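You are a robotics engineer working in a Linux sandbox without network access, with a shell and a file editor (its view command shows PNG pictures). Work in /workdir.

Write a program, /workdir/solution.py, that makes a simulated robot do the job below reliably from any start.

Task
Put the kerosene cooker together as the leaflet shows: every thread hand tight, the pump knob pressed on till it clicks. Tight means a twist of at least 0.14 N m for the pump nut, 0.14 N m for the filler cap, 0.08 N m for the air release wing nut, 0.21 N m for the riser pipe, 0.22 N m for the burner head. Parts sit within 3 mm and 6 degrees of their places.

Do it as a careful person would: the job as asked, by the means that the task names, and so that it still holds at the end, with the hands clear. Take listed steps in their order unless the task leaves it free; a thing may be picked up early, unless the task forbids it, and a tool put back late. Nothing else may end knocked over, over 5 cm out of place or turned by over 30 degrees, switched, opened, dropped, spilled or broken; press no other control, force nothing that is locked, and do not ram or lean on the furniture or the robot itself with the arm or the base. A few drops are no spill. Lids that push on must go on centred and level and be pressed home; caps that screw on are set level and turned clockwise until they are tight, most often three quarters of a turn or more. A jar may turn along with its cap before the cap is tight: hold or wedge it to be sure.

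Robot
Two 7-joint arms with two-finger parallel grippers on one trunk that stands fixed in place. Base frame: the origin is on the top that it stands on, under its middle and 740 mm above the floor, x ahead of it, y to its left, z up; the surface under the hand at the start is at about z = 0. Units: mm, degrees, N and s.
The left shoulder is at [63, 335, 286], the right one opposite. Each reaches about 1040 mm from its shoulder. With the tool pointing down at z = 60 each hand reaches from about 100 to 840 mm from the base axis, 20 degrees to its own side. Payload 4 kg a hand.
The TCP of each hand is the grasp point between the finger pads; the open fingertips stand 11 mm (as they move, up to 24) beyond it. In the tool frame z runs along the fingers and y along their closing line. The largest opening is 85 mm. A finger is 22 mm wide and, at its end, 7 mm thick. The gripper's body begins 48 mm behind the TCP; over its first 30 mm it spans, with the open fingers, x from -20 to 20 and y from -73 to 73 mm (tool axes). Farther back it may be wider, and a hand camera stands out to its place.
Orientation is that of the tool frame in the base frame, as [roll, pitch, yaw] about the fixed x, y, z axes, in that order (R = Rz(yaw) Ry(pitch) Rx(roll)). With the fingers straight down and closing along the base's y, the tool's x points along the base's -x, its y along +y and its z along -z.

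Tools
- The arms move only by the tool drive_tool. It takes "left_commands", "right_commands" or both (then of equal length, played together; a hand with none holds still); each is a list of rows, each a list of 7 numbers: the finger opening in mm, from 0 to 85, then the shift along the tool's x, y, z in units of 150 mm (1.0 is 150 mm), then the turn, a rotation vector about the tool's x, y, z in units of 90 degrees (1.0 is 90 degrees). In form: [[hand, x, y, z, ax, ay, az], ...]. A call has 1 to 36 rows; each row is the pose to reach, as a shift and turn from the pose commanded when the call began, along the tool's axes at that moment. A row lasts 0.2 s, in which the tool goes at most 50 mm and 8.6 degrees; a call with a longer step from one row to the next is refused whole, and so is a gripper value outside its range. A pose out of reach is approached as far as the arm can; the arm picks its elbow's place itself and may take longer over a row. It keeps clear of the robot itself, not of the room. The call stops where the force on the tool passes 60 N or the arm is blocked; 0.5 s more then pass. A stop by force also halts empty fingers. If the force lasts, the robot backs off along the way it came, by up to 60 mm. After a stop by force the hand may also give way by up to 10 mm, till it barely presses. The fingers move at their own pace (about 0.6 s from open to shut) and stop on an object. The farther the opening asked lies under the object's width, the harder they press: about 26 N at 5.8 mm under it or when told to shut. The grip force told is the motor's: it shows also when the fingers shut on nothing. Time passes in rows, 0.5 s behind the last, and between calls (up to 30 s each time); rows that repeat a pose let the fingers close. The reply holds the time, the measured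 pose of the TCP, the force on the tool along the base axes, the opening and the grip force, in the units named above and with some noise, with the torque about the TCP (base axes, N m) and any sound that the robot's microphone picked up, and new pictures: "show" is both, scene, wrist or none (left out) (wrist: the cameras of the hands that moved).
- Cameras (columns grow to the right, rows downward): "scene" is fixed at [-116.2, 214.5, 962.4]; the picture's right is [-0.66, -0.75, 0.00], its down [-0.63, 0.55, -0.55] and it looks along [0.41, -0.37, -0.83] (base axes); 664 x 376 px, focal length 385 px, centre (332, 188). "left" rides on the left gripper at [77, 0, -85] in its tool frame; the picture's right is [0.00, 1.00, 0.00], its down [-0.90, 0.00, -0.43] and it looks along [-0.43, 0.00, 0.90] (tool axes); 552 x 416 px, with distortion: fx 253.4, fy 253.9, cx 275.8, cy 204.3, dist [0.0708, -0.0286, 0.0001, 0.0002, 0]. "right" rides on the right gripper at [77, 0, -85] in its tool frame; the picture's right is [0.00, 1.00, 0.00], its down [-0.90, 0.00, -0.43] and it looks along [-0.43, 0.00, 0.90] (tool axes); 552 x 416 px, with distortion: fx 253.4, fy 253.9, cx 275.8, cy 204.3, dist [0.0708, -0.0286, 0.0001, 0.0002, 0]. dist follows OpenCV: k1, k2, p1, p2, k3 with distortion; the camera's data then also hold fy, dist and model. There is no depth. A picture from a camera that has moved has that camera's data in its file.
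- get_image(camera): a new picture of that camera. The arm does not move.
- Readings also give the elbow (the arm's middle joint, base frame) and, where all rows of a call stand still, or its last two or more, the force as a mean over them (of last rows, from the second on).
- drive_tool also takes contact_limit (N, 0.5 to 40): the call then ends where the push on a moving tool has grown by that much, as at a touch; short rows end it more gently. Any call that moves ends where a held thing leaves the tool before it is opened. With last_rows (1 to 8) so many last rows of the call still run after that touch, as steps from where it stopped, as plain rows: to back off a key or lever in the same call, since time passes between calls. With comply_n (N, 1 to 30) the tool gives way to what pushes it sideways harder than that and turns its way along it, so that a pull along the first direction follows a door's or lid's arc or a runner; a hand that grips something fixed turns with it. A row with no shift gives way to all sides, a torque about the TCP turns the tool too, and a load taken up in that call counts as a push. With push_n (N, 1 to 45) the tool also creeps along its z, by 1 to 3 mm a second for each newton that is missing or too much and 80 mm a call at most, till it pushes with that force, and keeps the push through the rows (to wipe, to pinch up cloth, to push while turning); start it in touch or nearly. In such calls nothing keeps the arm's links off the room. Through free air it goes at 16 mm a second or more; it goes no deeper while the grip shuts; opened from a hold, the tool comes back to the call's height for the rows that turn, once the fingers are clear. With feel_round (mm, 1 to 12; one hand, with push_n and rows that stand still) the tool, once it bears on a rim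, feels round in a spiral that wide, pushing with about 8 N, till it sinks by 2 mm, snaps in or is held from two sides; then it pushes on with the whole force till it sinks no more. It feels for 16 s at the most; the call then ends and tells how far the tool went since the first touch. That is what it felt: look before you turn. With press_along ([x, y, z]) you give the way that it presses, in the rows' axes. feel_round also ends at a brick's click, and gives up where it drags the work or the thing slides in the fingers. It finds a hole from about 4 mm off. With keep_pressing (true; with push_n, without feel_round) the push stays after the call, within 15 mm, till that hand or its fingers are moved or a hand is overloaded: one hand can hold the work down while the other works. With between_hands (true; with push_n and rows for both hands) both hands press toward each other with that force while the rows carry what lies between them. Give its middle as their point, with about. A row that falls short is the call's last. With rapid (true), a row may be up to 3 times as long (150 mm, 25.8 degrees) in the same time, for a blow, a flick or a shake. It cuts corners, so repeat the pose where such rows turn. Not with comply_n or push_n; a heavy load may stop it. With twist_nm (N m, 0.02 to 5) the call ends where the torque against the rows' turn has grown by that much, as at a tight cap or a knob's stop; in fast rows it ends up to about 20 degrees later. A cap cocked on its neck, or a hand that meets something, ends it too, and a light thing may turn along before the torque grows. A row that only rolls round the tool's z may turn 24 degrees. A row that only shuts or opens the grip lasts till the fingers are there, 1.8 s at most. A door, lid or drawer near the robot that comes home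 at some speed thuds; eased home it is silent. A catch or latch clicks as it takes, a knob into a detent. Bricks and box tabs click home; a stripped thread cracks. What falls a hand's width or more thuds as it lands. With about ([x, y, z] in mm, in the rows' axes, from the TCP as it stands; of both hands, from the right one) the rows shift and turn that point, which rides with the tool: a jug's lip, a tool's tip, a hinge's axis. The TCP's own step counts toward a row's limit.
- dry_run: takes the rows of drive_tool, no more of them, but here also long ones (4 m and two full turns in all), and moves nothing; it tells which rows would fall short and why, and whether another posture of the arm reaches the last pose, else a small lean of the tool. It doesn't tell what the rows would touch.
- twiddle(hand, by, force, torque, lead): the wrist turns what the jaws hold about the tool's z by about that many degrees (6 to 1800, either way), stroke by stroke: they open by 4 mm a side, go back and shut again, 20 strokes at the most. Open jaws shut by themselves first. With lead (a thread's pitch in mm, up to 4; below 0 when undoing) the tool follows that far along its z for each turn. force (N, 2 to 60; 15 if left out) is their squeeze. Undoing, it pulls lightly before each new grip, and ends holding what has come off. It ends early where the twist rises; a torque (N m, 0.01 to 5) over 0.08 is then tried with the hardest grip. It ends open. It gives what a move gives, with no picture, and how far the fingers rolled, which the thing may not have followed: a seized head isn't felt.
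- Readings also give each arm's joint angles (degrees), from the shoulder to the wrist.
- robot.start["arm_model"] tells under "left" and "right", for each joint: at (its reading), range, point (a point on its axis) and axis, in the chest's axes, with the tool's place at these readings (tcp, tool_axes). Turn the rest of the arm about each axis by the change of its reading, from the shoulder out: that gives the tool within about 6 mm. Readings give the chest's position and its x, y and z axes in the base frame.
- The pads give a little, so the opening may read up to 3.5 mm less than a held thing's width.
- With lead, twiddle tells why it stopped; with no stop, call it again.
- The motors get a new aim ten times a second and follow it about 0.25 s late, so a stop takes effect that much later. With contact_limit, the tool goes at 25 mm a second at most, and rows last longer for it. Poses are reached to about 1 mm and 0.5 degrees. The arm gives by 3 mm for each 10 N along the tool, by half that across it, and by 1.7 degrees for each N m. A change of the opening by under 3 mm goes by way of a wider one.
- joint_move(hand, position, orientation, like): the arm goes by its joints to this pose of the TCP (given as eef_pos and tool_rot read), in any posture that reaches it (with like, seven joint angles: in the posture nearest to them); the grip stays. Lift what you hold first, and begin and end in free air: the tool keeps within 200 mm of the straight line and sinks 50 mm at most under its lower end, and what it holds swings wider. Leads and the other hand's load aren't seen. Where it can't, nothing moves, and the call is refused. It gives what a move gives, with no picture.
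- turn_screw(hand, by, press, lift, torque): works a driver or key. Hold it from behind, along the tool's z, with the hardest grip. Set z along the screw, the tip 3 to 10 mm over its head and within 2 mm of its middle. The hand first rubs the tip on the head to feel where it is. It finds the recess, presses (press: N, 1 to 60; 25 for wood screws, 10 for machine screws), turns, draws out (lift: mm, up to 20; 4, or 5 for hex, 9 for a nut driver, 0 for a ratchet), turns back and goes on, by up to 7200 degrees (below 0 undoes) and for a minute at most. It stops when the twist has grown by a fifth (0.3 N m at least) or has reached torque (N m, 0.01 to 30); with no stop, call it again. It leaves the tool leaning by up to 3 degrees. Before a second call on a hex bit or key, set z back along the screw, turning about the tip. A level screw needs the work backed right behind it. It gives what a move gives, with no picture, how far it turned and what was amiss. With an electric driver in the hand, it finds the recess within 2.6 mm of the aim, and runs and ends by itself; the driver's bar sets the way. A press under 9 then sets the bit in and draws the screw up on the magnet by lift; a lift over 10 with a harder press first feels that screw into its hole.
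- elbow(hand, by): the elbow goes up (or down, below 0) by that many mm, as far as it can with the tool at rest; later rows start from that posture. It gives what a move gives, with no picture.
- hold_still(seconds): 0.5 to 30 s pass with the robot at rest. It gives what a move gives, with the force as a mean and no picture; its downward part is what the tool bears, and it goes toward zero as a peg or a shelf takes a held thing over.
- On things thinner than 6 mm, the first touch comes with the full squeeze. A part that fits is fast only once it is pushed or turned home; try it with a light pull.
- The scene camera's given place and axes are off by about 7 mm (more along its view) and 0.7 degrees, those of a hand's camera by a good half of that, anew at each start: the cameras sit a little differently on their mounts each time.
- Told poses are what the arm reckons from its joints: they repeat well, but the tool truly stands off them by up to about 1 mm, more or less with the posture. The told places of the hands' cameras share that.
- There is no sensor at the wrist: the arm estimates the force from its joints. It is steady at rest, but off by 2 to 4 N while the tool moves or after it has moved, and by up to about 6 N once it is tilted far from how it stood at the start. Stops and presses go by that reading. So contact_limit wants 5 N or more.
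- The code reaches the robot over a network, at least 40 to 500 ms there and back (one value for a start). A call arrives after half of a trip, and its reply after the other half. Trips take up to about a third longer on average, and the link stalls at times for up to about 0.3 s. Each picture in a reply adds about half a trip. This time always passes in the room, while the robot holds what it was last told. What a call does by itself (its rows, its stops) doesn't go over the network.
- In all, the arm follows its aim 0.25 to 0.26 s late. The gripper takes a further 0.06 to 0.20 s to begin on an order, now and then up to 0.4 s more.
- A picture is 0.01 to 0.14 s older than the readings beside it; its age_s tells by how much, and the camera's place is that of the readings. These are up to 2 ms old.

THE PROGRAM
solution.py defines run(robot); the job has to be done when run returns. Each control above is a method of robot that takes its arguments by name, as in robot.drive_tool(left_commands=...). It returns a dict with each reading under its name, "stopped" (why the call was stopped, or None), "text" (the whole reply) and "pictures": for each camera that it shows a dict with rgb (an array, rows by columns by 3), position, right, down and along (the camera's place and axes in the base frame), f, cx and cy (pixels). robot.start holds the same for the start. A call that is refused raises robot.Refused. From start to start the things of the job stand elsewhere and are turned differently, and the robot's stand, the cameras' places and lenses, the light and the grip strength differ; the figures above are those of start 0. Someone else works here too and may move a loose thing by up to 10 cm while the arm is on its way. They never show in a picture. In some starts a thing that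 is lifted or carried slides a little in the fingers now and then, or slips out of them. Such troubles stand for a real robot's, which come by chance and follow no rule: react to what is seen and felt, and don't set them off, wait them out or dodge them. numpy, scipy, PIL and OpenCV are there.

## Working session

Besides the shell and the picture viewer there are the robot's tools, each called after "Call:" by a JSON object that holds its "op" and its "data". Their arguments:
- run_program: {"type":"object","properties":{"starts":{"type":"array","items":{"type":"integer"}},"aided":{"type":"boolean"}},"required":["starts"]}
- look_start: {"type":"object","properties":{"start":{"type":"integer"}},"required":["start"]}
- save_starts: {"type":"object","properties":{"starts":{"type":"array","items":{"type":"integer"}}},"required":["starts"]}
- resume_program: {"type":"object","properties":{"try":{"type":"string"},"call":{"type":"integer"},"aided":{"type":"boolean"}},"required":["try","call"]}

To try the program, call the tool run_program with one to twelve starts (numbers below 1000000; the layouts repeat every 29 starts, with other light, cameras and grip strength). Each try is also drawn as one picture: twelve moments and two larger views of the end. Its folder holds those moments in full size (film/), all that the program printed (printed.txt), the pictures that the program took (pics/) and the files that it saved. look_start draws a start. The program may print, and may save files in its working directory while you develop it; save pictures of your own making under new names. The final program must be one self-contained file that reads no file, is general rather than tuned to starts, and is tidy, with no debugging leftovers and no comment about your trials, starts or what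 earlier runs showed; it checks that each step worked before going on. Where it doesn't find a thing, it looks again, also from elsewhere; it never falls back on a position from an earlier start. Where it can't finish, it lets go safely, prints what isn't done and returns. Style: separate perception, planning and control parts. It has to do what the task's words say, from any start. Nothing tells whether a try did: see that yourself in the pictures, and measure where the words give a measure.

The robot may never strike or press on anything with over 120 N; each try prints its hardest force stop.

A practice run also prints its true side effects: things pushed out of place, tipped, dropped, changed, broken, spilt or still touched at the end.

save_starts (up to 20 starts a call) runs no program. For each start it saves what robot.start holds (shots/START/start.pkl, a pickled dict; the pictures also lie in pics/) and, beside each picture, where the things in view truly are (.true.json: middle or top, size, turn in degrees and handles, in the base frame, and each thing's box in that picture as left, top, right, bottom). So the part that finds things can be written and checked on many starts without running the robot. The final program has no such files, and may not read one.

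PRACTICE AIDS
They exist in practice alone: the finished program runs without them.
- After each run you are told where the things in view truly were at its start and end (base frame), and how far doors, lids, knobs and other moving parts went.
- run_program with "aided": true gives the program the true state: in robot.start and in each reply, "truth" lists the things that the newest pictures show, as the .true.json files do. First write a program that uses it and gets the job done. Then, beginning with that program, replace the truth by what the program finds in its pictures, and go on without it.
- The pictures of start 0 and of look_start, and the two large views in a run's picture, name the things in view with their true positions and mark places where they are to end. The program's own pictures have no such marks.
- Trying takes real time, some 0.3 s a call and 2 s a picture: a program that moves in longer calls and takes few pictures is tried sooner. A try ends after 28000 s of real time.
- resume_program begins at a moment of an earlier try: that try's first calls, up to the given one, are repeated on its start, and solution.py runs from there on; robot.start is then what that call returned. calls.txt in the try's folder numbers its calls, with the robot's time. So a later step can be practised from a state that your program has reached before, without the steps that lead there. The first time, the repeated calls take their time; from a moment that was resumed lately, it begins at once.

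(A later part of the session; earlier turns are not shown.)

```bash
cd /workdir; cat src/i_route.py src/l_arm.py
```

```text
CRUISE = 335.0                  # height of the tool's centre on its way from place to place
ROW_TURN, ROW_ROLL = 8.0, 23.0  # how far the tool may turn in a row, and how far if it only rolls
MAST = np.concatenate([beads([(0, 0, 0), (0, 0, 110)]) + 30 * bearing(60 * k) for k in range(6)]
                      + [beads([(0, 0, 110), (-190, 0, 900)])])


def skeleton(linkage, joints):
    """Points along the middle of an arm, from its foot to its palm, and the pose of its tool."""
    bones, tool = linkage.bones(joints)
    return beads([linkage.foot, *bones, carry(tool, (0, 0, -60))]), tool


def robot_gap(linkage, joints, width, others):
    """How much room an arm has to spare toward its own foot, the camera mast and the other arm's points."""
    line, tool = skeleton(linkage, joints)
    hand = carry(tool, hand_points(width))
    return min(cdist(hand, line[:22]).min() - 58, cdist(hand, MAST).min() - 45, cdist(line[12:], MAST).min() - 90,
               cdist(hand, others).min() - 62, cdist(line, others).min() - 132)


@dataclass(eq=False)
class Posture:
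    joints: np.ndarray
    pose: np.ndarray


def posture(linkage, pose):
    joints = linkage.solve(pose)
    return None if joints is None else Posture(joints, pose)


def raised(linkage, pose, most):
    """The posture straight above a pose, as high as the arm gets up to `most`; None if that is no height at all."""
    return next(filter(None, (posture(linkage, shift(z=rise) @ pose) for rise in np.arange(most, 15, -15))), None)


def column(linkage):
    """Points of the part of an arm that can't make way."""
    return beads([linkage.foot, linkage.foot + 600 * Z])


def is_free(room, linkage, goal, other):
    """Whether a posture is known to be clear of everything, once the other arm has made way."""
    return (room.trespass(carry(goal.pose, hand_points(85.0)) - 10 * Z) == 0 and room.clearance(goal.pose, 85.0) > 15
            and robot_gap(linkage, goal.joints, 85.0, column(other)) > 10)


def parkings(room, linkage, other):
    """The postures in which an arm can wait, those turned farthest from the other arm first."""
    sides = np.sign(linkage.foot[1]) * np.arange(105, -46, -15)
    goals = (posture(linkage, hand_down(linkage.foot + out * bearing(side) + CRUISE * Z, side))
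             for side in sides for out in (420, 300))
    return [goal for goal in goals if goal and is_free(room, linkage, goal, other)]


def waypoints(linkage, end, cruise):
    """Sets of postures that lead up or back from one end of a route, and on to an easy place at cruising height."""
    above = raised(linkage, end.pose, cruise - end.pose[2, 3])
    behind = posture(linkage, end.pose @ shift(z=-100)) if end.pose[2, 2] > -0.94 else None
    out = (end.pose[:3, 3] - linkage.foot) * [1, 1, 0]
    place = linkage.foot + unit(out) * np.clip(np.linalg.norm(out), 300, 480) + cruise * Z
    easy = linkage.solve(hand_down(place, heading(out)))
    if easy is not None:
        easy[6] = end.joints[6]
        easy = Posture(easy, linkage.bones(easy)[1])
    return [via for via in ([], [above], [behind], [easy], [above, easy], [behind, easy]) if all(via)]


def goes_straight(a, b):
    """Whether the tool is led along a line between two postures, rather than swung by the joints."""
    way, change = (b.pose - a.pose)[:3, 3], np.abs(b.joints - a.joints)
    parallel = np.abs(b.pose - a.pose)[:3, :3].max() < 0.1 and change.max() < 90
    slight = change[:6].max() < 15 and change[6] < 40
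    return slight or parallel and (math.hypot(*way[:2]) < 10 or np.linalg.norm(way) < 110)


def passage(linkage, a, b):
    """The postures at short intervals between two others."""
    change, way = np.abs(b.joints - a.joints), inverse(a.pose) @ b.pose
    for share in np.linspace(0, 1, 4 + int(change[:6].max() / 2.5 + change[6] / 12))[1:-1]:
        joints = a.joints + share * (b.joints - a.joints)
        if goes_straight(a, b):
            yield Posture(joints, a.pose @ nudge(share * np.r_[way[:3, 3], rotation_vector(way)]))
        else:
            yield Posture(joints, linkage.bones(joints)[1])


@dataclass
class Route:
    postures: list
    blocked: bool       # by something known or by the robot itself
    trespass: float     # how much farther than its start it leads into space that isn't known to be free
    ends_tight: bool    # at its end the arm has no room to spare toward the rest of the robot


def plan_route(room, linkage, start, goal, width, load, others):
    """The best way between two postures; `load` holds the points of what the hand carries, in the tool's frame."""
    moving = np.concatenate([hand_points(width), load])
    cruise = CRUISE + max(0.0, moving[:, 2].max() - 60)

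    @lru_cache(maxsize=None)
    def margins(here):
        """The gaps to things and to the robot, and what they and any trespass cost."""
        points = np.concatenate([carry(here.pose, moving), skeleton(linkage, here.joints)[0][30:-12] - 50 * Z])
        gaps, trespass = room.gaps(points, 30), room.trespass(points)
        spare = robot_gap(linkage, here.joints, width, others)
        cost = ((1 - gaps / 30) ** 2).sum() + max(0.0, 1 - spare / 20) + 0.3 * trespass
        return np.array([gaps.min(), spare, trespass, cost])

    @lru_cache(maxsize=None)
    def troubles(a, b):
        """How often a leg is blocked, how far it trespasses, and its cost; it may be as tight as the route's ends."""
        gaps, spares, trespasses, costs = np.array([margins(here) for here in passage(linkage, a, b)]).T
        gap = min((margins(end)[0] for end in (a, b) if end in (start, goal)), default=30) - 3
        least_gap, least_spare = np.clip(gap, 0 if goes_straight(a, b) else 6, 12), min(margins(start)[1] - 3, -15)
        blocked = ((gaps < least_gap) | (spares < least_spare)).sum()
        trespass = np.maximum(0, trespasses - margins(start)[2]).sum()
        return np.array([blocked, trespass, costs.sum() + 1000 * blocked + 0.3])

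    best, least = None, math.inf
    for out, back in itertools.product(waypoints(linkage, start, cruise), waypoints(linkage, goal, cruise)):
        legs, total = list(itertools.pairwise([start, *out, *back[::-1], goal])), np.zeros(3)
        for leg in legs:
            total += troubles(*leg) if total[2] + 0.3 < least else math.inf
        if total[2] < least:
            postures = [step for leg in legs for step in gentle_steps(linkage, *leg)]
            best, least = Route(postures, total[0] > 0, total[1], margins(goal)[1] < 3), total[2]
    return best


def gentle_steps(linkage, a, b):
    """Split a move of the joints until the tool stays near the straight line in each piece."""
    path = np.array([linkage.bones(joints)[1][:3, 3] for joints in np.linspace(a.joints, b.joints, 9)])
    strays = np.linalg.norm(path - np.linspace(path[0], path[-1], 9), axis=1).max() > 140
    if not goes_straight(a, b) and (strays or path[:, 2].min() < path[[0, -1], 2].min() - 30):
        middle = Posture((a.joints + b.joints) / 2, linkage.bones((a.joints + b.joints) / 2)[1])
        return gentle_steps(linkage, a, middle) + gentle_steps(linkage, middle, b)
    return [b]


def straight_line(start, end, pace):
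    """Poses of the tool a row apart, from just after one pose to another."""
    change = inverse(start) @ end
    way, twist = change[:3, 3], rotation_vector(change)
    row_turn = ROW_ROLL if np.abs([*way, *twist[:2]]).max() < 1e-6 else ROW_TURN
    count = max(1, math.ceil(np.linalg.norm(way) / pace), math.ceil(np.linalg.norm(twist) / row_turn))
    return [start @ shift(*way * k / count) @ turn(twist, k / count) for k in range(1, count + 1)]


def arc(frame, grip, start, end, gently=False):
    """Poses of the tool a row apart, as a part in its grip turns about the z of a frame between two angles."""
    rolls_only = np.abs(grip[:2, 2:]).max() < 1e-6 and not gently
    count = math.ceil(abs(end - start) / (ROW_ROLL if rolls_only else ROW_TURN))
    return [frame @ turn(Z, angle) @ grip for angle in np.linspace(start, end, count + 1)]


def nearest_on_way(poses, pose):
    """The pose on the straight way through some poses that is nearest to another."""
    way = [poses[0], *(step for a, b in itertools.pairwise(poses) for step in straight_line(a, b, 0.1))]
    return min(way, key=lambda step: np.linalg.norm((step - pose)[:3, 3]))


# =============================================================================
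# Control: the arms
# =============================================================================


class Setback(Exception):
    """Something didn't work out as planned; `spot` tells where a part was lost, if one was."""

    def __init__(self, message, spot=None):
        super().__init__(message)
        self.spot = spot


class Refusal(Setback):
    """The robot won't make a move."""


class Impasse(Exception):
    """The job can't be finished."""


@dataclass
class Load:
    """A part in a hand."""
    kind: Kind
    grip: Grip          # as it was planned
    held: np.ndarray    # its pose in the tool's frame, as it was last seen
    origin: np.ndarray  # where it was taken from


class Arm:
    """One arm with its hand and camera; `aim` is the pose that the tool was last told to take."""

    def __init__(self, robot, side):
        self.robot, self.side, self.load, self.sounds = robot, side, None, []
        self.linkage = Linkage(robot.start["arm_model"][side], np.array(robot.start["chest position"]))
        self.note(robot.start)
        self.aim, self.opening = self.pose, min(85.0, self.width)
        self.told_mount = inverse(self.pose) @ camera_pose(robot.start["pictures"][side])
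        self.lens = Lens(self.told_mount)

    def note(self, reply):
        read = {key[len(self.side) + 1:]: value for key, value in reply.items() if key.startswith(self.side)}
        self.pose = pose_of(read["eef_pos"], Rotation.from_euler("xyz", read["tool_rot"], degrees=True).as_matrix())
        self.joints, self.width, self.squeeze = np.array(read["joint angles"]), read["width"], read["gripper_force"]
        self.twist = read["wrist_torque"][2]
        self.fell_short = any("out of reach" in key for key in read)
        self.sounds.append(str(reply.get("heard", "")))

    def call(self, control, **arguments):
        try:
            reply = getattr(self.robot, control)(**arguments)
        except self.robot.Refused as refusal:
            raise Refusal(f"the {self.side} arm refused a move ({refusal})") from None
        before = self.pose[:3, 3]
        self.note(reply)
        if self.load and not self.holds(self.load.grip.hold):
            self.aim, way, hold, self.load = self.pose, self.pose[:3, 3] - before, self.load.grip.hold, None
            self.grip(hold.width + SEAT_GAP)
            raise Setback("it slipped out of the fingers", self.pose[:3, 3] - min(200, np.linalg.norm(way)) * unit(way))
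        return reply

    def holds(self, hold):
        return self.width > hold.width - min(4.5, 0.45 * hold.width)

    @property
    def posture(self):
        return Posture(self.joints, self.aim)

    @property
    def outline(self):
        return skeleton(self.linkage, self.joints)[0]

    @property
    def cargo(self):
        """Points of the part in the hand, in the tool's frame."""
        if not self.load:
            return np.zeros((0, 3))
        return carry(self.load.held, self.load.kind.points[::1 + len(self.load.kind.points) // 200])

    def drive(self, poses, opening=None, **options):
        """Lead the tool through the poses, a row each, and then set the fingers; tell whether it was stopped."""
        rows = [(self.opening, pose) for pose in poses]
        if opening is not None:
            rows.append((float(np.clip(opening, 0, 85)), poses[-1] if poses else self.aim))
        for first in range(0, len(rows), 36):
            openings, goals = zip(*rows[first:first + 36])
            steps = [inverse(self.aim) @ goal for goal in goals]
            turns = unwrapped(map(rotation_vector, steps))
            commands = np.c_[openings, [step[:3, 3] / 150 for step in steps], turns / 90]
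            self.reply = self.call("drive_tool", **{self.side + "_commands": commands.round(6).tolist()}, **options)
            stopped = self.reply["stopped"]
            if stopped or "push_n" in options:
                self.aim = nearest_on_way([self.aim, *goals], self.pose) if "row's line" in str(stopped) else self.pose
                return True
            self.aim, self.opening = goals[-1], openings[-1]
            if self.fell_short and np.linalg.norm((self.pose - self.aim)[:3, 3]) > 3:
                self.aim = self.pose
                raise Refusal(f"the {self.side} arm fell short of its aim")
        return False

    def glide(self, pose, pace=35):
        """Go to a pose along a straight line, at most `pace` millimetres a row."""
        if self.drive(straight_line(self.aim, pose, pace)):
            raise Setback(f"the {self.side} hand met something")

    def probe(self, pose, force, pace=2):
        """Go slowly toward a pose until the hand meets a force; tell whether it did."""
        return self.drive(straight_line(self.aim, pose, pace), contact_limit=force)

    def feel_round(self):
        """Rub a held part in a spiral on what it bears on, until it sinks in."""
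        self.drive([self.aim] * 2, push_n=8, feel_round=4, press_along=(-self.aim[2, :3]).tolist())

    def swing(self, goal, insist=True):
        """Go to a posture by the joints; where the robot finds no way itself, one may insist on the planned one."""
        angles = Rotation.from_matrix(goal.pose[:3, :3]).as_euler("xyz", degrees=True)
        try:
            stopped = self.call("joint_move", hand=self.side, position=goal.pose[:3, 3].tolist(),
                                orientation=angles.tolist(), like=goal.joints.tolist())["stopped"]
            self.aim = self.pose if stopped else goal.pose
        except Refusal:
            if not insist:
                raise
            way = [step.pose for step in (self.posture, *passage(self.linkage, self.posture, goal), goal)]
            stopped = self.drive([pose for a, b in itertools.pairwise(way) for pose in straight_line(a, b, 35)])
        if stopped:
            raise Setback(f"the {self.side} arm was stopped on its way")

    def lead(self, goal):
        """Go to a posture along a straight line, or by the joints if the robot is in its own way."""
        try:
            self.glide(goal.pose)
        except Refusal:
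            self.swing(goal, insist=False)

    def follow(self, route):
        for goal in route.postures:
            if goes_straight(self.posture, goal):
                self.lead(goal)
            else:
                self.swing(goal, insist=bool(self.load) or not route.ends_tight)

    def grip(self, opening):
        self.drive([], opening)

    def lift_elbow(self):
        """Rolling the hand to and fro lets the elbow sag sideways; bring it back on top, clear of the work."""
        if abs(self.joints[2]) > 30:
            self.lead(raised(self.linkage, self.aim, CRUISE - self.aim[2, 3]) or self.posture)
            self.call("elbow", hand=self.side, by=300)

    def look(self):
        """Take a picture, in free air."""
        self.drive([self.aim], show="wrist")
        picture = self.reply["pictures"][self.side]
        self.aim = pose_of(self.pose[:3, 3], camera_pose(picture)[:3, :3] @ self.told_mount[:3, :3].T)
        return View(picture, self.lens, self.aim, self.width)
```

```bash
cd /workdir; cat src/k_grasp.py src/c_kinds.py
```

```text
LEANS = (0, *(side * lean for lean in (8, 16, 25, 35, 42, 50, 58, 75, 90, 122, 130, 138, 145, 165)
              for side in (-1, 1)), 180)
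PICK_GAP, SEAT_GAP = 15.0, 7.0      # by how much the open fingers clear a part, on the table and on the cooker
STAND_OFFS = (120, 95, 70)          # how far from a part the hand stops to look at it
HOVER = 25.0                        # how far above its entry a part stops to be lined up


@dataclass(frozen=True, eq=False)
class Grip:
    hold: Hold
    pose: np.ndarray    # of the tool, in the part's frame
    merit: float        # the share of the hold that the pads cover well


@lru_cache(maxsize=None)
def grips(hold, lean):
    """The ways to close on a hold with the tool leaning from the part's axis by some degrees, the best first."""
    axes = turn(Y, lean) @ turn(X, 180)
    across, along = axes[:3, 0], axes[:3, 2]
    if abs(lean) < 60:
        ends = lattice(span(14, 2), [0], hold.floor + 11 * abs(across[2]) + np.arange(hold.high - hold.floor))
    else:
        ends = lattice(span(14, 1), [0], np.arange(hold.low - 6, hold.high + 6))
        ends = ends[ends[:, 0] * np.sign(along[0]) + 11 * abs(across[0]) < hold.width / 2 + 0.5]
    band = np.linspace(hold.low, hold.high, 13)[:, None] * Z - ends[:, None]
    sideways, depth = band @ across, -band @ along
    cover = np.clip((11 - np.abs(sideways)) / 5, 0, 1) * np.clip(depth / 2.5, 0, 1) * (depth < 36)
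    merits = cover.mean(1) - 0.01 * np.abs(sideways.mean(1)) - 0.001 * depth.mean(1)
    frame = turn(Z, hold.frame[0]) @ shift(y=hold.frame[1])
    return [Grip(hold, frame @ shift(*ends[k] - fingertip(hold.width) * along) @ axes, merits[k])
            for k in np.argsort(-merits) if merits[k] > hold.least and (hold.is_end or abs(lean) == 90)]


def turning_width(kind, hold):
    """How far apart the fingers must be to turn around a part."""
    return hold.width if hold.is_round else 2 * kind.hull[:, 0].max()


def squared_up(pose):
    """The same pose of a round part, turned about its axis so that its y is level."""
    up = pose[2, :3]
    return pose @ turn(Z, heading(up)) if math.hypot(up[0], up[1]) > 0.01 else pose


def turned_like(kind, pose, like):
    """The same pose of a part, turned about its axis to be as near as it can to another."""
    spin = heading(pose[:3, :3].T @ like[:3, 0])
    return pose @ turn(Z, spin - wrapped(spin, kind.period) if kind.period else spin)


@dataclass
class Plan:
    """How an arm takes a part and where it brings it: to its seat, or to a spot on the table for a better grip."""
    cost: float
    linkage: Linkage
    grip: Grip
    part: np.ndarray            # the pose of the part, turned about its axis as the grip needs it
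    spot: np.ndarray = None     # its pose on the table, if it doesn't go to its seat

    def __lt__(self, other):
        return self.cost < other.cost


class Planner:
    """Finds grips that fit both where a part lies and where it goes."""

    def __init__(self, room, linkages):
        self.room, self.linkages = room, linkages
        self.shunned = []   # the arms and poses of the tool with which an attempt has failed
        self.made_way = {}  # for each arm, points of the other in some postures in which that can wait
        self.outlooks = {}

    def stand_off(self, linkage, tool):
        return next(filter(None, (posture(linkage, tool @ shift(z=-back)) for back in STAND_OFFS)), None)

    def lift_needed(self, kind, part):
        """How far a part has to rise to clear what stands around it."""
        tallest = self.room.height_around(part[:3, 3], kind.radius + 100)
        return max(60, tallest + 25 - carry(part, kind.hull)[:, 2].min())

    def stance(self, linkage, kind, part, grip, gap):
        """What speaks against a hand holding a part at a pose, coming or leaving; infinite if it can't."""
        room, tool, width = self.room, part @ grip.pose, min(85.0, grip.hold.width + gap)
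        hand, here = carry(tool, hand_points(width)), posture(linkage, tool)
        back = here and self.stand_off(linkage, tool)
        if not back or hand[:, 2].min() < 0.5 or hand[hand_points(width)[:, 2] < -20, 2].min() < 8:
            return math.inf
        clear, spare = math.inf, -math.inf
        for others in self.made_way[linkage]:
            if spare < 25:
                spare = max(spare, min(robot_gap(linkage, end.joints, width, others) for end in (here, back)))
        for pose, opening in ((tool, width), (tool, grip.hold.width), (tool @ shift(z=-50), width)):
            clear = min(clear, room.clearance(pose, opening)) if clear > 0.5 and spare > -12 else 0
        if clear <= 0.5:
            return math.inf
        needed = self.lift_needed(kind, part)
        top = raised(linkage, tool, needed)
        short = needed - (top.pose[2, 3] - tool[2, 3] if top else 0)
        distrust = sum(1.5 * max(0.0, 1 - pose_gap(tool, pose, radius) / 400)
                       for arm, pose in self.shunned for radius in ((200, 0) if arm is linkage else (200,)))
        trespass = room.trespass(np.concatenate([hand, carry(back.pose, hand_points(width))]))
        return (3 / (1 + clear) + max(0.0, 1 - spare / 25) + max(0.0, -spare / 5) + 0.1 * trespass
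                + short / 25 + (STAND_OFFS[0] - np.linalg.norm((back.pose - tool)[:3, 3])) / 50
                + abs(here.joints[6]) / 300 + 0.2 * (abs(here.joints[5]) < 15) + distrust)

    def picks(self, linkage, thing, hold, lean):
        """For each grip of that lean that can take the part: the cost, and the part's pose as the grip needs it."""
        kind, ways, best = thing.kind, grips(hold, lean), {}
        overhang = flat_distance(carry(thing.pose, (hold.low + hold.high) / 2 * Z), thing.middle)
        corners = np.concatenate([pad.corners for pad in pads(hold.width)])
        tips = np.array([carry(grip.pose, corners) for grip in ways]).reshape(-1, 3)
        for spin in np.arange(0, 360, kind.period or 15) if ways else ():
            part = (thing.pose if kind.period else squared_up(thing.pose)) @ turn(Z, spin)
            points = carry(part, tips)
            fits = (points[:, 2] - floor_under(points, self.room.things)).reshape(len(ways), -1).min(1) > 0.9
            if fits.any():
                grip = ways[np.argmax(fits)]
                cost = self.stance(linkage, kind, part, grip, PICK_GAP) + 3 * (1 - grip.merit) + overhang / 15
                cost += abs((part @ grip.pose)[2, 1]) + max(0.0, tilt_of(part @ grip.pose @ turn(X, 180)) - 35) / 20
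                if cost < best.get(grip, (math.inf,))[0]:
                    best[grip] = cost, part
        return best

    def seating(self, linkage, grip, step, tank):
        """The cost of seating a part, its turn about its axis as it goes on, and the sweep of a screwing stroke."""
        kind, pitch = step.kind, 10 if step.thread else step.kind.period or 15
        seat = tank @ step.place @ shift(z=1 if step.thread else 2.5)
        gap = SEAT_GAP + (turning_width(kind, grip.hold) - grip.hold.width if step.thread else 0)
        spins = np.arange(0, 360, pitch)
        costs = np.array([self.stance(linkage, kind, seat @ turn(Z, spin), grip, gap) for spin in spins])
        hover = tank @ shift(*step.at, step.entry + HOVER + 5)
        starts = np.array([0 if posture(linkage, hover @ turn(Z, spin) @ grip.pose) else math.inf for spin in spins])
        if not step.thread:
            return (costs + starts).min(), spins[np.argmin(costs + starts)], 0
        best = math.inf, 0, 0
        for sweep in range(40, 241, pitch) if grip.hold.is_round else (kind.period,):
            worst = np.max([np.roll(costs, k) for k in range(sweep // pitch + 1)], axis=0) + starts + 100 / sweep
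            best = min(best, (worst.min(), spins[np.argmin(worst)], sweep))
        return best

    def spots(self, linkage, thing, finishers):
        """Open places on the table that this arm reaches with ease, and so does one that can seat the part."""
        cells = self.room.cells
        awkward = [np.maximum(0, np.abs(flat_distances(cells, arm.foot) - 440) - 130) for arm in (linkage, *finishers)]
        room = self.room.elbow_room()
        worth = np.minimum(room, 80 + thing.kind.radius) - awkward[0] - np.min(awkward[1:], axis=0)
        worth -= 0.02 * flat_distances(cells, thing.middle)
        worth += 0.4 * np.minimum(0, cdist(cells, self.room.feet[:, :2]).min(1) - 280)
        worth[room < thing.kind.radius + 8] = -math.inf
        for _ in range(3):
            if worth.max() > -120:
                spot = cells[np.argmax(worth)]
                worth[flat_distances(cells, spot) < 90] = -math.inf
                yield spot

    def outlook(self, thing):
        """How much harder than usual it will be to take a lying part with a grip that can raise it."""
        key = thing.pose.round(1).tobytes()
        if key not in self.outlooks:
            lean = min(LEANS, key=lambda lean: abs(tilt_of(thing.pose) - 40 - lean))
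            holds = [hold for hold in thing.kind.holds if hold.steepest > 0]
            costs = [cost for linkage, hold, side in itertools.product(self.linkages, holds, (1, -1))
                     for cost, _ in self.picks(linkage, thing, hold, side * (lean if hold.is_end else 90)).values()]
            self.outlooks[key] = np.clip(min(costs, default=math.inf) - 4, 0, 15)
        return self.outlooks[key]

    def staging(self, linkage, grip, thing, tilts, spots):
        """The cost of setting a part down at one of some tilts, and its pose there."""
        kind, best = thing.kind, (math.inf, None)
        for tilt in tilts:
            lying = turn(grip.pose[:3, 1], tilt)
            slant = tilt_of(lying @ grip.pose @ turn(X, 180))
            for (rank, spot), spin in itertools.product(enumerate(spots), range(0, 360, 30)) if slant < 60 else ():
                axes = turn(Z, spin) @ lying
                radial = abs(axes[:2, 2] @ unit(spot - linkage.foot[:2]))
                cost = abs(tilt) / 30 + 0.2 * rank + max(0.0, slant - 35) / 20 + 2 * radial
                if cost < best[0]:
                    part = settled(kind, shift(*spot) @ axes @ shift(*-kind.middle), self.room.things)
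                    cost += self.stance(linkage, kind, part, grip, SEAT_GAP)
                    if tilt and cost < best[0]:
                        cost += self.outlook(Thing(kind, part))
                    best = min(best, (cost, part), key=lambda entry: entry[0])
        return best

    def stowing(self, linkage, grip, kind, holes):
        """The cost of standing a rod in one of some holes, and its pose there."""
        parts = [shift(*hole) @ turn(Z, spin) for hole in holes for spin in range(0, 360, 15)]
        return min(((2 + self.stance(linkage, kind, part, grip, SEAT_GAP), part) for part in parts),
                   key=lambda entry: entry[0], default=(math.inf, None))

    def choose(self, thing, step, tank, most_tilt, last_used):
        """The best plan for a part, or None; it may be set down on the way at any tilt up to `most_tilt`."""
        self.room.refresh(without=thing)
        kind, self.outlooks = thing.kind, {}
        for linkage, other in itertools.permutations(self.linkages):
            waiting = parkings(self.room, other, linkage)[::7]
            self.made_way[linkage] = [skeleton(other, goal.joints)[0] for goal in waiting] or [column(other)]
        seating = lru_cache(maxsize=None)(lambda linkage, grip: self.seating(linkage, grip, step, tank)[0])
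        tilts = sorted({side * rest for rest in kind.rests for side in (1, -1) if rest <= most_tilt})
        holes = free_holes(self.room.things) if kind in RODS and not in_rack(thing, self.room.things) else []

        @lru_cache(maxsize=None)
        def spots(linkage):
            able = ([arm for arm in self.linkages if seating(arm, grip) < math.inf]
                    for lean in LEANS[:7] for grip in grips(kind.holds[0], lean)[:1])
            return list(self.spots(linkage, thing, next(filter(None, able), self.linkages)))

        best = Plan(math.inf, None, None, None)
        for lean, hold, linkage in itertools.product(LEANS, kind.holds, self.linkages):
            direct = abs(lean) / (2.5 if step.thread else 4 if 0 in tilts else 12) + 0.5 * (linkage is not last_used)
            if abs(lean) > hold.steepest or kind in SMALL_PARTS and 1 < tilt_of(thing.pose) < 45:
                direct = math.inf
            staged = 5 + abs(lean) / 40 if tilts or holes else math.inf
            if min(direct, staged) + 0.6 < best.cost and abs(abs(lean) - tilt_of(thing.pose)) < 62:
                for grip, (cost, part) in self.picks(linkage, thing, hold, lean).items():
                    if cost + direct < best.cost:
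                        best = min(best, Plan(cost + direct + seating(linkage, grip), linkage, grip, part))
                    if cost + staged < best.cost:
                        extra, spot = min(self.staging(linkage, grip, thing, tilts, spots(linkage)),
                                          self.stowing(linkage, grip, kind, holes if direct < math.inf else []),
                                          key=lambda entry: entry[0])
                        best = min(best, Plan(cost + staged + extra, linkage, grip, part, spot))
        self.room.refresh()
        return best if best.cost < math.inf else None


# =============================================================================
# Models: the parts and the leaflet
# =============================================================================

@dataclass(frozen=True)
class Hold:
    """A stretch of a part that the pads can close on, along the z of `frame` and across its y."""
    low: float
    high: float
    width: float
    floor: float                # the fingers stay above this height of the upright part
    frame: tuple = (0, 0)       # its bearing, and how far along its y it lies from the part's axis
    is_round: bool = True
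    least: float = 0.2          # the share of it that the pads have to cover
    steepest: float = 60        # the most that the tool may lean from the part's axis to mount it; below 0 if it can't
    is_end: bool = True         # if not, the hand can only come square to the part


@dataclass(frozen=True)
class Thread:
    travel: float       # from resting on the thread to seated
    pitch: float
    tight: float        # N m


@dataclass(eq=False)
class Kind:
    """A kind of thing. Its frame has the origin under its middle and z up when it stands as in the cooker."""
    name: str
    solids: list
    colour: tuple               # logarithms of green / red and green / blue, and of brightness against the table
    holds: tuple = ()
    rests: tuple = (0,)         # the tilts at which it can lie still
    period: float = 0.0         # the turn about z after which it looks the same; 0 if it is round
    filling: tuple = ()         # solids that take up room but whose edges can't be foretold
    plain: float = 0.5          # the share of it that shows its own colour in any light
    polished: bool = False      # it shows its own colour only where it doesn't mirror the table

    @cached_property
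    def skin(self):
        size = np.ptp(skin_of(self.solids, 10)[0], axis=0).prod() ** (1 / 3)
        return skin_of(self.solids, np.clip(size / 14, 2.0, 5.0))

    @cached_property
    def points(self):
        rims = [solid.edges(np.array([1.0, 2.0, height]), 3.0)[0] for solid in self.solids for height in (-900, 900)]
        return np.concatenate([self.skin[0], *rims, *(solid.skin(3.0)[0] for solid in self.filling)])

    @cached_property
    def hull(self):
        return self.points[ConvexHull(self.points).vertices]

    @cached_property
    def height(self):
        return self.points[:, 2].max()

    @cached_property
    def middle(self):
        return self.height / 2 * Z

    @cached_property
    def radius(self):
        return np.linalg.norm(self.hull - self.middle, axis=1).max()


@dataclass(eq=False)
class Thing:
    kind: Kind
    pose: np.ndarray
    quality: float = 1.0        # how well the pictures bear it out, from 0 to 1
    edges: int = 0              # how many points of its edges they showed
    views: tuple = ()           # the near views among them

    @property
    def is_level(self):
        return min(tilt_of(self.pose), 180 - tilt_of(self.pose)) < 1

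    @property
    def evidence(self):
        return self.quality * self.edges ** 0.3 * (1 if tilt_of(self.pose) < 1 else 0.92)

    @property
    def points(self):
        return carry(self.pose, self.kind.points)

    @property
    def middle(self):
        return carry(self.pose, self.kind.middle)

    @property
    def body(self):
        return self.kind.solids, self.pose


BRASS, WOOD, IRON = (-0.27, 0.75, -0.2), (-0.25, 0.28, -0.27), (-0.02, 0.02, -0.6)
PUMP_AT, FILLER_AT, AIR_AT = (54, 0), (-54, 0), (0, -56)
SOCKETS = [tuple(97 * bearing(45 + 90 * k)[:2]) for k in range(4)]

TANK = Kind("tank", [
    post([(70, 10), (80, 14), (84, 20), (85, 28), (85, 50), (83.5, 57), (79, 63), (70, 68), (50, 73), (25, 76),
          (1, 77)]),
    post([(14.4, 50), (14.4, 103), (10.5, 103), (10.5, 113), (7.6, 113), (7.6, 52)], PUMP_AT),
    post([(15.6, 50), (15.6, 85), (11.6, 85), (11.6, 95), (8.8, 95), (8.8, 52)], FILLER_AT),
    post([(13, 50), (13, 85.4), (4, 85.4), (4, 93.7)]),
    post([(7.5, 50), (7.5, 85.1), (3, 85.1), (3, 92.4)], AIR_AT),
    *(post([(9.5, 0), (9.5, 75), (7.6, 75), (6, 73), (6, 20)], at) for at in SOCKETS)], BRASS, period=360)
BOARD = Kind("parts board", [Plate(rectangle(-150, 150, 0, 8), -135, 135)], WOOD, period=180)
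STAND = Kind("washer's stand", [Plate(rectangle(-15, 15, 0, 8), -6, 6)], WOOD, period=180)
RACK = Kind("rod holder", [Plate(rectangle(-130, 130, 0, 40), -28, 28)], WOOD, period=180)
RACK_HOLES = [(52.0 * k, 0.0, 6.0) for k in range(-2, 3)]

WASHER = Kind("fibre washer", [Lathe(rectangle(5.5, 12.1, 0, 3))], (-0.56, 0.31, -0.28), (Hold(0, 3, 24.2, -2),))
CUP_OUTLINE = [(6.3, 0), (7.4, 3), (7.4, 9.5), (6.6, 13.5)]
CUP = Kind("plunger's leather cup", [post(CUP_OUTLINE)], (-0.45, 0.25, -0.55))
PLUNGER = Kind("pump plunger", [post([*CUP_OUTLINE, (3, 13.5), (3, 78), (1.8, 80)])], (-0.03, 0.05, -0.2),
               (Hold(60, 78, 6, 58, least=0.12, steepest=90),), (93,), plain=0.28)
WING = [(6.4, 12.5), (12.6, 18), (12.6, 25.4), (9.8, 28)]
WING_NUT = Kind("air release wing nut",
                [post([(5.7, 0), (6.4, 12.5)]), Plate([*WING, *((-x, z) for x, z in reversed(WING))], -2, 2)],
                BRASS, (Hold(14, 28, 4, 14, is_round=False), Hold(14, 28, 25.2, 1.5, (90, 0), False, 0.12, -1)),
                (0, 100), 180)
FILLER_CAP = Kind("filler cap", [Lathe([(0, 10), (12, 10), (12, 0), (17.3, 0), (17.3, 14), (14.1, 17), (0, 17)])],
                  (-1.0, 0.1, -0.7), (Hold(0, 14, 34.6, 4),), (0, 90, 180))
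PUMP_NUT = Kind("pump nut", [Lathe([(3.1, 10), (11, 10), (11, 0), (15.9, 0), (15.9, 15), (3.1, 15)])],
                BRASS, (Hold(0, 15, 31.8, 3),), (0, 90, 180))
KNOB = Kind("pump knob", [post([(4, 8), (4, 0), (7.6, 0), (7.6, 8.7), (13, 12.3), (13, 20.3), (9.1, 25)])],
            (-0.02, 0.02, -0.76), (Hold(12.3, 20.3, 26, 9),), (0, 68, 90, 180))
RISER = Kind("riser pipe",
             [post([(13.6, 0), (13.6, 14), (6.7, 14), (6.7, 46.8), (10.4, 46.8), (10.4, 50), (4.4, 50), (4.4, 63)])],
             BRASS, (Hold(0, 14, 27.2, 3),), (0, 94))
DISH = Kind("priming dish", [Lathe([(5.6, 0), (25, 0), (26, 12.7), (24.5, 12.7), (23.6, 2.7), (5.6, 2.7)])],
            (-0.54, 0.39, -0.4), (Hold(0, 13, 52, 2),), (0, 180))
HEAD = Kind("burner head", [post([(11.6, 0), (11.6, 16), (7, 19)]),
                            post([(24.8, 35.6), (24.8, 46.2), (22.3, 46.2), (22.3, 39), (9.1, 39), (9.1, 52.2)])],
            (-0.2, 0.32, -0.4), (Hold(36, 46, 50, 32),), (0, 71, 162), filling=(post([(10, 18), (17, 25), (17, 36)]),))
BORE = 9.7
INNER_CAP = Kind("inner burner cap",
                 [Lathe([(0, 18), (BORE, 18), (BORE, 0), (13.5, 0), (13.5, 18.4), (8, 20.3), (0, 21)])],
                 (0.04, 0.0, -0.13), (Hold(0, 18.4, 27, 9),), (0, 90, 180), polished=True)
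OUTER_CAP = Kind("outer burner cap", [Lathe([(0, 25), (18, 25), (18, 0), (21, 0), (20.2, 25.6), (12, 28.3), (0, 29)])],
                 IRON, (Hold(0, 26, 42, 12),), (0, 90, 180))
LEG = Kind("cooker leg", [post([(6, 0), (6, 185), (3.5, 185), (3.5, 193), (1, 199)])], (0.22, -0.25, -0.7),
           (Hold(155, 182, 12, 155, least=0.15), Hold(86, 113, 12, 86, least=0.3, steepest=90, is_end=False),
            *(Hold(low, low + 27, 12, low, least=0.3, steepest=-1, is_end=False) for low in (120, 52, 18))), (90,))
PAN_SUPPORT = Kind("pan support", [
    Lathe(rectangle(88, 105, 0, 3)), *(Lathe(rectangle(4, 11, 0, 4), at) for at in SOCKETS),
    *(Plate([(88, 3), (104, 3), (104, 22), (40, 22), (40, 13)], -2, 2, turn(Z, 90 * k)) for k in range(4))], IRON,
    tuple(Hold(13, 22, 64, 8, (0, y), False) for y in (-72, 72)), period=90)
RODS = {LEG: LEG, PLUNGER: CUP}     # each with the piece of it whose colour gives it away when it is astray
SMALL_PARTS = (WASHER, WING_NUT, FILLER_CAP, PUMP_NUT, KNOB, RISER, DISH, HEAD, INNER_CAP, OUTER_CAP)


@dataclass(frozen=True)
class Step:
    """A step of the leaflet; heights are those of the part's foot over the table."""
    kind: Kind
    at: tuple
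    entry: float        # clear above what it goes onto
    seat: float         # home
    thread: Thread = None

    @property
    def place(self):
        return shift(*self.at, self.seat)

    @property
    def needs_force(self):
        return self.thread is not None or self.kind is KNOB

    @property
    def rest(self):
        """Where the part comes to rest when it is merely lowered."""
        return self.seat + self.thread.travel if self.thread else self.seat

    @property
    def give(self):
        """How much higher than that it may seem to stop."""
        return {WING_NUT: 5, KNOB: 8.5, PLUNGER: 20, LEG: 20}.get(self.kind, 2 if self.thread else 4)


STEPS = (
    Step(WASHER, (0, 0), 94, 86),
    Step(PLUNGER, PUMP_AT, 113, 78),
    Step(WING_NUT, AIR_AT, 93, 86, Thread(6.0, 1.0, 0.08)),
    Step(FILLER_CAP, FILLER_AT, 95, 86, Thread(4.5, 1.5, 0.14)),
    Step(PUMP_NUT, PUMP_AT, 158, 104, Thread(4.5, 1.5, 0.14)),
    Step(KNOB, PUMP_AT, 158, 149),
    Step(RISER, (0, 0), 94, 89, Thread(4.5, 1.5, 0.21)),
    Step(DISH, (0, 0), 152, 139),
    Step(HEAD, (0, 0), 152, 141, Thread(4.58, 1.5, 0.22)),
    Step(INNER_CAP, (0, 0), 193, 181),
    Step(OUTER_CAP, (0, 0), 202, 181),
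    *(Step(LEG, at, 75, 30) for at in SOCKETS),
    Step(PAN_SUPPORT, (0, 0), 229, 216))
```

```bash
cd /workdir; cat rp.py; cat v3.py; cat trace.py; python v3.py 031_start126 169,-717,10 "[79,80,81,82,91,92,93]"
```

```text
# replay loader for runs/*/rec.pkl
exec(open('pre.py').read())
class _U(pickle.Unpickler):
    def persistent_load(s,p):
        return {'kind':lambda:next(k for k in globals().values() if isinstance(k,Kind) and k.name==p[1]),'class':lambda:globals()[p[1]],'robot':lambda:None,'view':lambda:s.rec.view(*p[1:])}[p[0]]()
    def find_class(s,m,n): return globals()[n] if n in globals() and isinstance(globals()[n],type) and globals()[n].__module__==__name__ else super().find_class(m,n)
class Rec:
    """.calls: list of (name, last view no, offset); .get(i) -> args"""
    def __init__(s,run):
        s.f=open(f'runs/{run}/rec.pkl','rb'); s.raw={}; s.calls=[]; s.states={}; s.lazy=True; last=-1
        while True:
            at=s.f.tell()
            try: r=s._load(s.f)
            except (EOFError,pickle.UnpicklingError): break
            if r[0]=='view': s.raw[r[1]]=r; last=r[1]
            elif r[0]=='call': s.calls.append((r[1],last,at))
            elif r[0]=='state': s.states[r[1]]=r
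        s.lazy=False
    def _load(s,f): u=_U(f); u.rec=s; return u.load()
    def view(s,no,mount=None,table=None):
        if s.lazy: s.__dict__.setdefault('lens',{})[no]=(mount,table); return None
        _,_,side,p,tool,width,truth,t=s.raw[no]
        if mount is None: mount,table=s.lens[max([k for k in s.lens if s.raw[k][2]==side],key=lambda k:-abs(k-no))]
        lens=Lens(np.array(mount)); lens.table=None if table is None else np.float32(table)
        v=View({**p,'rgb':cv2.imdecode(np.frombuffer(p['rgb'],np.uint8),1)},lens,tool,width).mask_fingers(); v.no=no; v.truth=truth; v.side=side; v.t=t; return v
    def args(s,name,no):
        at=next(a for n,l,a in s.calls if n==name and l==no); s.f.seek(at); return s._load(s.f)[2]
    def nos(s,name): return [l for n,l,a in s.calls if n==name]
    def job(s,k):
        import io; return s._load(io.BytesIO(s.states[k][3]))
def true_near(v,kind,p):
    c=[t for t in v.truth or [] if t['name']==kind.name]
    return min(c,key=lambda t:np.linalg.norm(np.array(t['centre'])-p),default=None)
def grid(ims,n):
    h=max(i.shape[0] for i in ims); w=max(i.shape[1] for i in ims); ims=[np.pad(i,((0,h-i.shape[0]),(0,w-i.shape[1]),(0,0))) for i in ims]
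    ims+=[np.zeros_like(ims[0])]*(-len(ims)%n); return np.vstack([np.hstack(ims[k:k+n]) for k in range(0,len(ims),n)])
# python v3.py RUN x,y,z nos(optional) -> crops around a 3D point
import sys
exec(open('rp.py').read())
R=Rec(sys.argv[1]); p=np.array(eval(sys.argv[2]),float); ims=[]
nos=eval(sys.argv[3]) if len(sys.argv)>3 else sorted(R.raw)
half=float(sys.argv[4]) if len(sys.argv)>4 else 45
for no in nos:
    v=R.view(no); loc=carry(inverse(v.pose),p)
    px=v.project(p[None])[0]
    if loc[2]<30 or not v.shows(px[None])[0] or np.linalg.norm(loc)>520: continue
    r=max(12,half*v.focal[0]/loc[2]); s=240/(2*r)
    raw=cv2.imdecode(np.frombuffer(R.raw[no][3]['rgb'],np.uint8),1)
    im=cv2.warpAffine(raw,np.array([[s,0,120-s*px[0]],[0,s,120-s*px[1]]]),(240,240),flags=cv2.INTER_CUBIC)[...,::-1].copy()
    cv2.putText(im,f'{no} {v.side[0]} {np.linalg.norm(loc):.0f}',(2,12),0,0.45,(0,255,255),1); ims.append(im)
print(len(ims)); cv2.imwrite('/tmp/v.png',grid(ims[:30],6))


# ---- dev tracing (not part of the final program) ----
import pickle as _pk, time as _time, traceback as _tb, io as _io, os as _os, resource as _res
_G = globals(); _LOG = open('log.txt', 'w'); _S = dict(t=0.0, calls=0, truth=None, kind=None, views=0); _REC = open('rec.pkl', 'wb')
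np.set_printoptions(precision=1, suppress=True, linewidth=220)
def _log(*a): print('%6.1f #%d' % (_S['t'], _S['calls']), *a, file=_LOG, flush=True)
class _P(_pk.Pickler):
    def persistent_id(s, o):
        if isinstance(o, Kind): return ('kind', o.name)
        if isinstance(o, type) and _G.get(o.__name__) is o and o.__module__ == __name__: return ('class', o.__name__)
        if isinstance(o, View) and hasattr(o, 'no'): return ('view', o.no, o.lens.mount.tolist(), None if o.lens.table is None else o.lens.table.tolist())
        if o is _S.get('robot'): return ('robot',)
def _rec(*o): _P(_REC).dump(o); _REC.flush()
def _th(t): return 'None' if t is None else f'{t.kind.name[-9:]} q{t.quality:.2f} n{t.edges} {t.middle} t{tilt_of(t.pose):.1f}'
def _true(name=None):
    return [(t['centre'], t['tilt']) + ((t['yaw'],) if 'tank' in t['name'] else ()) for t in _S['truth'] or [] if t['name'] == (name or _S['kind'])] if _S['truth'] else ''
def _wrap(owner, name, after=None, before=None):
    f = owner[name] if isinstance(owner, dict) else getattr(owner, name)
    def g(*a, **k):
        if before: before(*a, **k)
        t0 = _time.process_time(); r = f(*a, **k); _S['cpu'] = _time.process_time() - t0
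        if after: after(r, *a, **k)
        return r
    owner.__setitem__(name, g) if isinstance(owner, dict) else setattr(owner, name, g)
def _noted(r, arm, reply):
    _S['t'] = reply['time_s']
    if reply.get('truth'): _S['truth'] = reply['truth']
    if reply.get('heard'): _log('HEARD', reply['heard'])
    if reply.get('stopped') and 'as much as was asked' not in reply['stopped'] and 'torque grew' not in reply['stopped']: _log('STOPPED', arm.side, reply['stopped'][:140], arm.pose[:3, 3], reply[arm.side + '_ft_force'])
    if arm.fell_short and _S.get('control') != 'elbow': _log('SHORT', [v for k, v in reply.items() if 'out of reach' in k], arm.joints)
    arm.force = reply[arm.side + '_ft_force']; _S['tw'] = _S.get('tw', [0])[-3:] + [arm.twist]
_wrap(Arm, 'note', _noted)
class _Abort(BaseException): pass
def _count(arm, control, **k):
    if _S['t'] > _CFG.get('time', 2200) or _os.path.exists('/workdir/STOP') or _S.get('setbacks', 0) > _CFG.get('setbacks', 12): raise _Abort()
    _S['calls'] += 1; _S['control'] = control
    if control == 'joint_move' and _CFG.get('refuse'): _S['setbacks'] = -9; raise Refusal('forced')
_wrap(Arm, 'call', before=_count)
def _looked(v, arm):
    v.no = _S['views']; _S['views'] += 1; p = arm.reply['pictures'][arm.side]
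    _rec('view', v.no, arm.side, {**p, 'rgb': cv2.imencode('.png', np.asarray(p['rgb']))[1].tobytes()}, v.tool, v.width, arm.reply.get('truth'), _S['t'])
_wrap(Arm, 'look', _looked)
_init = Setback.__init__
def _sb(s, m, spot=None): _init(s, m, spot); _S['calls'] -= isinstance(s, Refusal); _S['setbacks'] = _S.get('setbacks', 0) + (not any(f.name == 'view_from' for f in _tb.extract_stack())); _log('SETBACK', m, spot, '<'.join(f.name for f in _tb.extract_stack()[-2::-1] if f.name != 'g').split('<carry_out')[0][:50])
Setback.__init__ = _sb
_wrap(Arm, 'follow', lambda r, arm, route: _log('  went', arm.side, arm.aim[:3, 3], len(route.postures), 'tres', route.trespass, arm.joints.round()))
_wrap(Arm, 'probe', lambda r, arm, pose, force, **k: _log('  probe', force, r, 'left %.1f' % pose_gap(arm.pose, pose, 0), 'part', (arm.pose @ arm.load.held)[:3, 3] if arm.load else '', arm.force))
_wrap(Arm, 'feel_round', lambda r, arm: _log('  felt', arm.pose[:3, 3], arm.reply['text'][-200:].replace('\n', ' ') if 0 else {k: v for k, v in arm.reply.items() if not k.startswith(('left_', 'right_', 'chest', 'text', 'pictures', 'truth', 'time'))}))
def _recorded(name, show):
    def after(r, *a, **k): _log(' ', name, 'v%d' % (_S['views'] - 1), show(r, *a), '%.1fs' % _S['cpu'])
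    _wrap(_G, name, after, lambda *a, **k: _rec('call', name, a, k))
_recorded('find_again', lambda r, views, thing, *a: f'{_th(r)} moved {r.middle - thing.middle if r else 0} {_true()}')
_recorded('find_in_hand', lambda r, view, kind, held, *a: f'q{r.quality:.2f} n{r.edges} d{(r.pose - held)[:3, 3]} r{rotation_vector(r.pose @ inverse(held))} at {carry(view.tool @ r.pose, kind.middle)} {_true()}')
_recorded('find_cooker', lambda r, view, tank, *a: f'q{r.quality:.2f} n{r.edges} d{(r.pose - tank)[:3, 3]} at {r.pose[:3, 3]} {heading(r.pose[:3, 0]):.1f} {_true("cooker tank")}')
_recorded('find_on_cooker', lambda r, view, kind, seat, *a: f'{_th(r)} d{(r.pose - seat)[:3, 3]} {_true()}')
_wrap(_G, 'find_large', lambda r, *a: _log('  large', _th(r), '%.1fs' % _S['cpu']))
_wrap(_G, 'find_stray_rod', lambda r, *a: _log('  stray', _th(r), '%.1fs' % _S['cpu']))
_wrap(_G, 'find_rods', lambda r, *a: _log('  rods', [_th(t) for t in r]))
_wrap(_G, 'find_small', lambda r, *a: _log('  small %.1fs' % _S['cpu'], *('\n      ' + _th(t) for t in r)))
_wrap(Planner, 'choose', lambda p, pl, *a: _log('  plan', p and ('LR'[pl.linkages.index(p.linkage)], round(p.cost, 1), 'lean %.0f' % tilt_of(p.grip.pose @ turn(X, 180)), None if p.spot is None else (p.spot[:3, 3], round(tilt_of(p.spot)))), '%.1fs' % _S['cpu']))
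_wrap(Job, 'lift', lambda r, job, arm, *a: _log('  lifted', arm.width, arm.squeeze, arm.load.held[:3, 3]))
_wrap(Screwing, 'stroke', lambda r, s, *a: _log('  stroke %.0f/%.0f' % (s.turned, s.needed), 'RESISTED' if r else '', 'twist %.2f' % (_S['tw'][-2] - _S['tw'][-1]), s.arm.pose[:3, 3], s.arm.joints[[2, 6]]))
_wrap(Bench, 'search', before=lambda b, kind, spot=None: _log('SEARCH', kind.name, spot))
_wrap(Bench, 'scrutinise', lambda r, b, t, *a: _log('  scrutiny', _th(t), '->', _th(r), r and len(r.views), _true(t.kind.name)))
_wrap(_G, 'follow_up', lambda r, view, t, *a: _log('  followed', _th(r), r and len(r.views)))
def _drop(job, arm, step):
    k = str(STEPS.index(step)); how = _CFG.get('drop', {}).pop(k, None)
    if how is None: return
    tank = job.bench.tank.middle; p = arm.aim[:3, 3]; goal = p + (tank - p) * [1, 1, 0] * how[0]; goal[2] = how[1]
    job.bench.travel(arm, pose_of(goal, arm.aim[:3, :3]) @ turn(Y, (how + [0])[2])); w = arm.opening; load, arm.load = arm.load, None; _log('  FORCED DROP', arm.aim[:3, 3])
    arm.drive([arm.aim] * 2, load.grip.hold.width + 12); arm.load = load; arm.grip(w)
_wrap(Job, 'insert', before=_drop)
def _lose(r, s, *a):
    k = str(STEPS.index(s.step)); n = _CFG.get('lose', {}).get(k)
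    if n is not None and s.turned > n:
        del _CFG['lose'][k]; _log('  FORCED LOSS'); s.arm.load = None; s.arm.grip(s.opening); raise Setback('forced loss', s.frame[:3, 3])
_wrap(Screwing, 'take_hold', _lose)
def _step(job, step):
    _S['kind'] = step.kind.name; _log('==', step.kind.name, 'cpu %.0f' % _time.process_time(), 'mem %d' % (_res.getrusage(_res.RUSAGE_SELF).ru_maxrss // 1024), _time.strftime('%H:%M:%S'))
    b = _io.BytesIO(); keep = [(a.reply, a.sounds) for a in job.bench.arms]
    for a in job.bench.arms: a.reply = None
    _P(b).dump(job); _rec('state', STEPS.index(step), _S['calls'], b.getvalue())
    for a, (r, s) in zip(job.bench.arms, keep): a.reply = r
_wrap(Job, 'carry_out', before=_step)
import json as _js
_ALL = _js.load(open('/workdir/devcfg.json')); _CFG = {**_ALL.get('all', {}), **_ALL.get(_os.getcwd().split('start')[-1], {})}
ATTEMPTS = _CFG.get('attempts', ATTEMPTS)
def _yaw(arm):
    arm.drive([arm.aim], show='wrist'); return [(t['name'][-5:], t['yaw'], t['foot_top_z']) for t in _S['truth'] or [] if t['name'] in (_S['kind'], 'cooker tank', 'riser pipe')]
def _measure(r, s):
    if not _CFG.get('measure') or not s.hold.is_round or abs(s.grip[2, 2]) < 0.999: return
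    arm = s.arm; s.take_hold(s.first); arm.load = None; arm.grip(s.hold.width + 7); _log('  MEASURE', _yaw(arm), heading(arm.pose[:3, 0]))
    for tq in (s.step.thread.tight, s.step.thread.tight + 0.1):
        rep = arm.call('twiddle', hand=arm.side, by=20, torque=tq, lead=1.5); arm.aim, arm.opening = arm.pose, arm.width
        _log('  MEASURE', tq, rep['stopped'], rep.get('fingers rolled'), rep.get('strokes'), 'hd %.0f' % heading(arm.pose[:3, 0]), arm.width, _yaw(arm))
_wrap(Screwing, 'tighten', _measure)
class _U(_pk.Unpickler):
    def persistent_load(s, p):
        return {'kind': lambda: next(k for k in _G.values() if isinstance(k, Kind) and k.name == p[1]), 'class': lambda: _G[p[1]], 'robot': lambda: _S['robot'], 'view': lambda: _view(*p[1:])}[p[0]]()
    def find_class(s, m, n): return _G[n] if n in _G and isinstance(_G[n], type) and _G[n].__module__ == __name__ else super().find_class(m, n)
def _view(no, mount, table):
    _, _, side, p, tool, width, *_ = _S['old'][no]; lens = Lens(np.array(mount)); lens.table = None if table is None else np.float32(table)
    v = View({**p, 'rgb': cv2.imdecode(np.frombuffer(p['rgb'], np.uint8), 1)}, lens, tool, width).mask_fingers(); v.no = no; return v
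def _resumed(robot, folder, index):
    f = open(f'/workdir/runs/{folder}/rec.pkl', 'rb'); _S['old'] = {}
    while True:
        r = _U(f).load()
        if r[0] == 'view': _S['old'][r[1]] = r; _rec(*r); _S['views'] = r[1] + 1
        if r[0] == 'state' and r[1] == index: break
    job = _U(_io.BytesIO(r[3])).load(); _S['calls'] = r[2]; del _S['old']
    for a in job.bench.arms: a.note(robot.start)
    return job
def _dev(robot):
    if 'resume' in _CFG: job = _resumed(robot, _CFG['resume'], _CFG['steps'][0])
    else: job = Job(robot); job.bench.survey()
    for k in _CFG['steps']:
        try: job.carry_out(STEPS[k]); _log('DONE', STEPS[k].kind.name)
        except Impasse as e: _log('IMPASSE', e)
    job.stand_clear()
_run = run
def run(robot):
    _S['robot'] = robot; _log('pid', _os.getpid(), _os.getcwd(), _time.strftime('%H:%M:%S'))
    try: (_dev if 'steps' in _CFG else _run)(robot)
    except _Abort: _log('ABORT'); print('watchdog')
    except BaseException: _log(_tb.format_exc()); raise
    finally: _log('END cpu %.0f' % _time.process_time(), _time.strftime('%H:%M:%S'))
7
```

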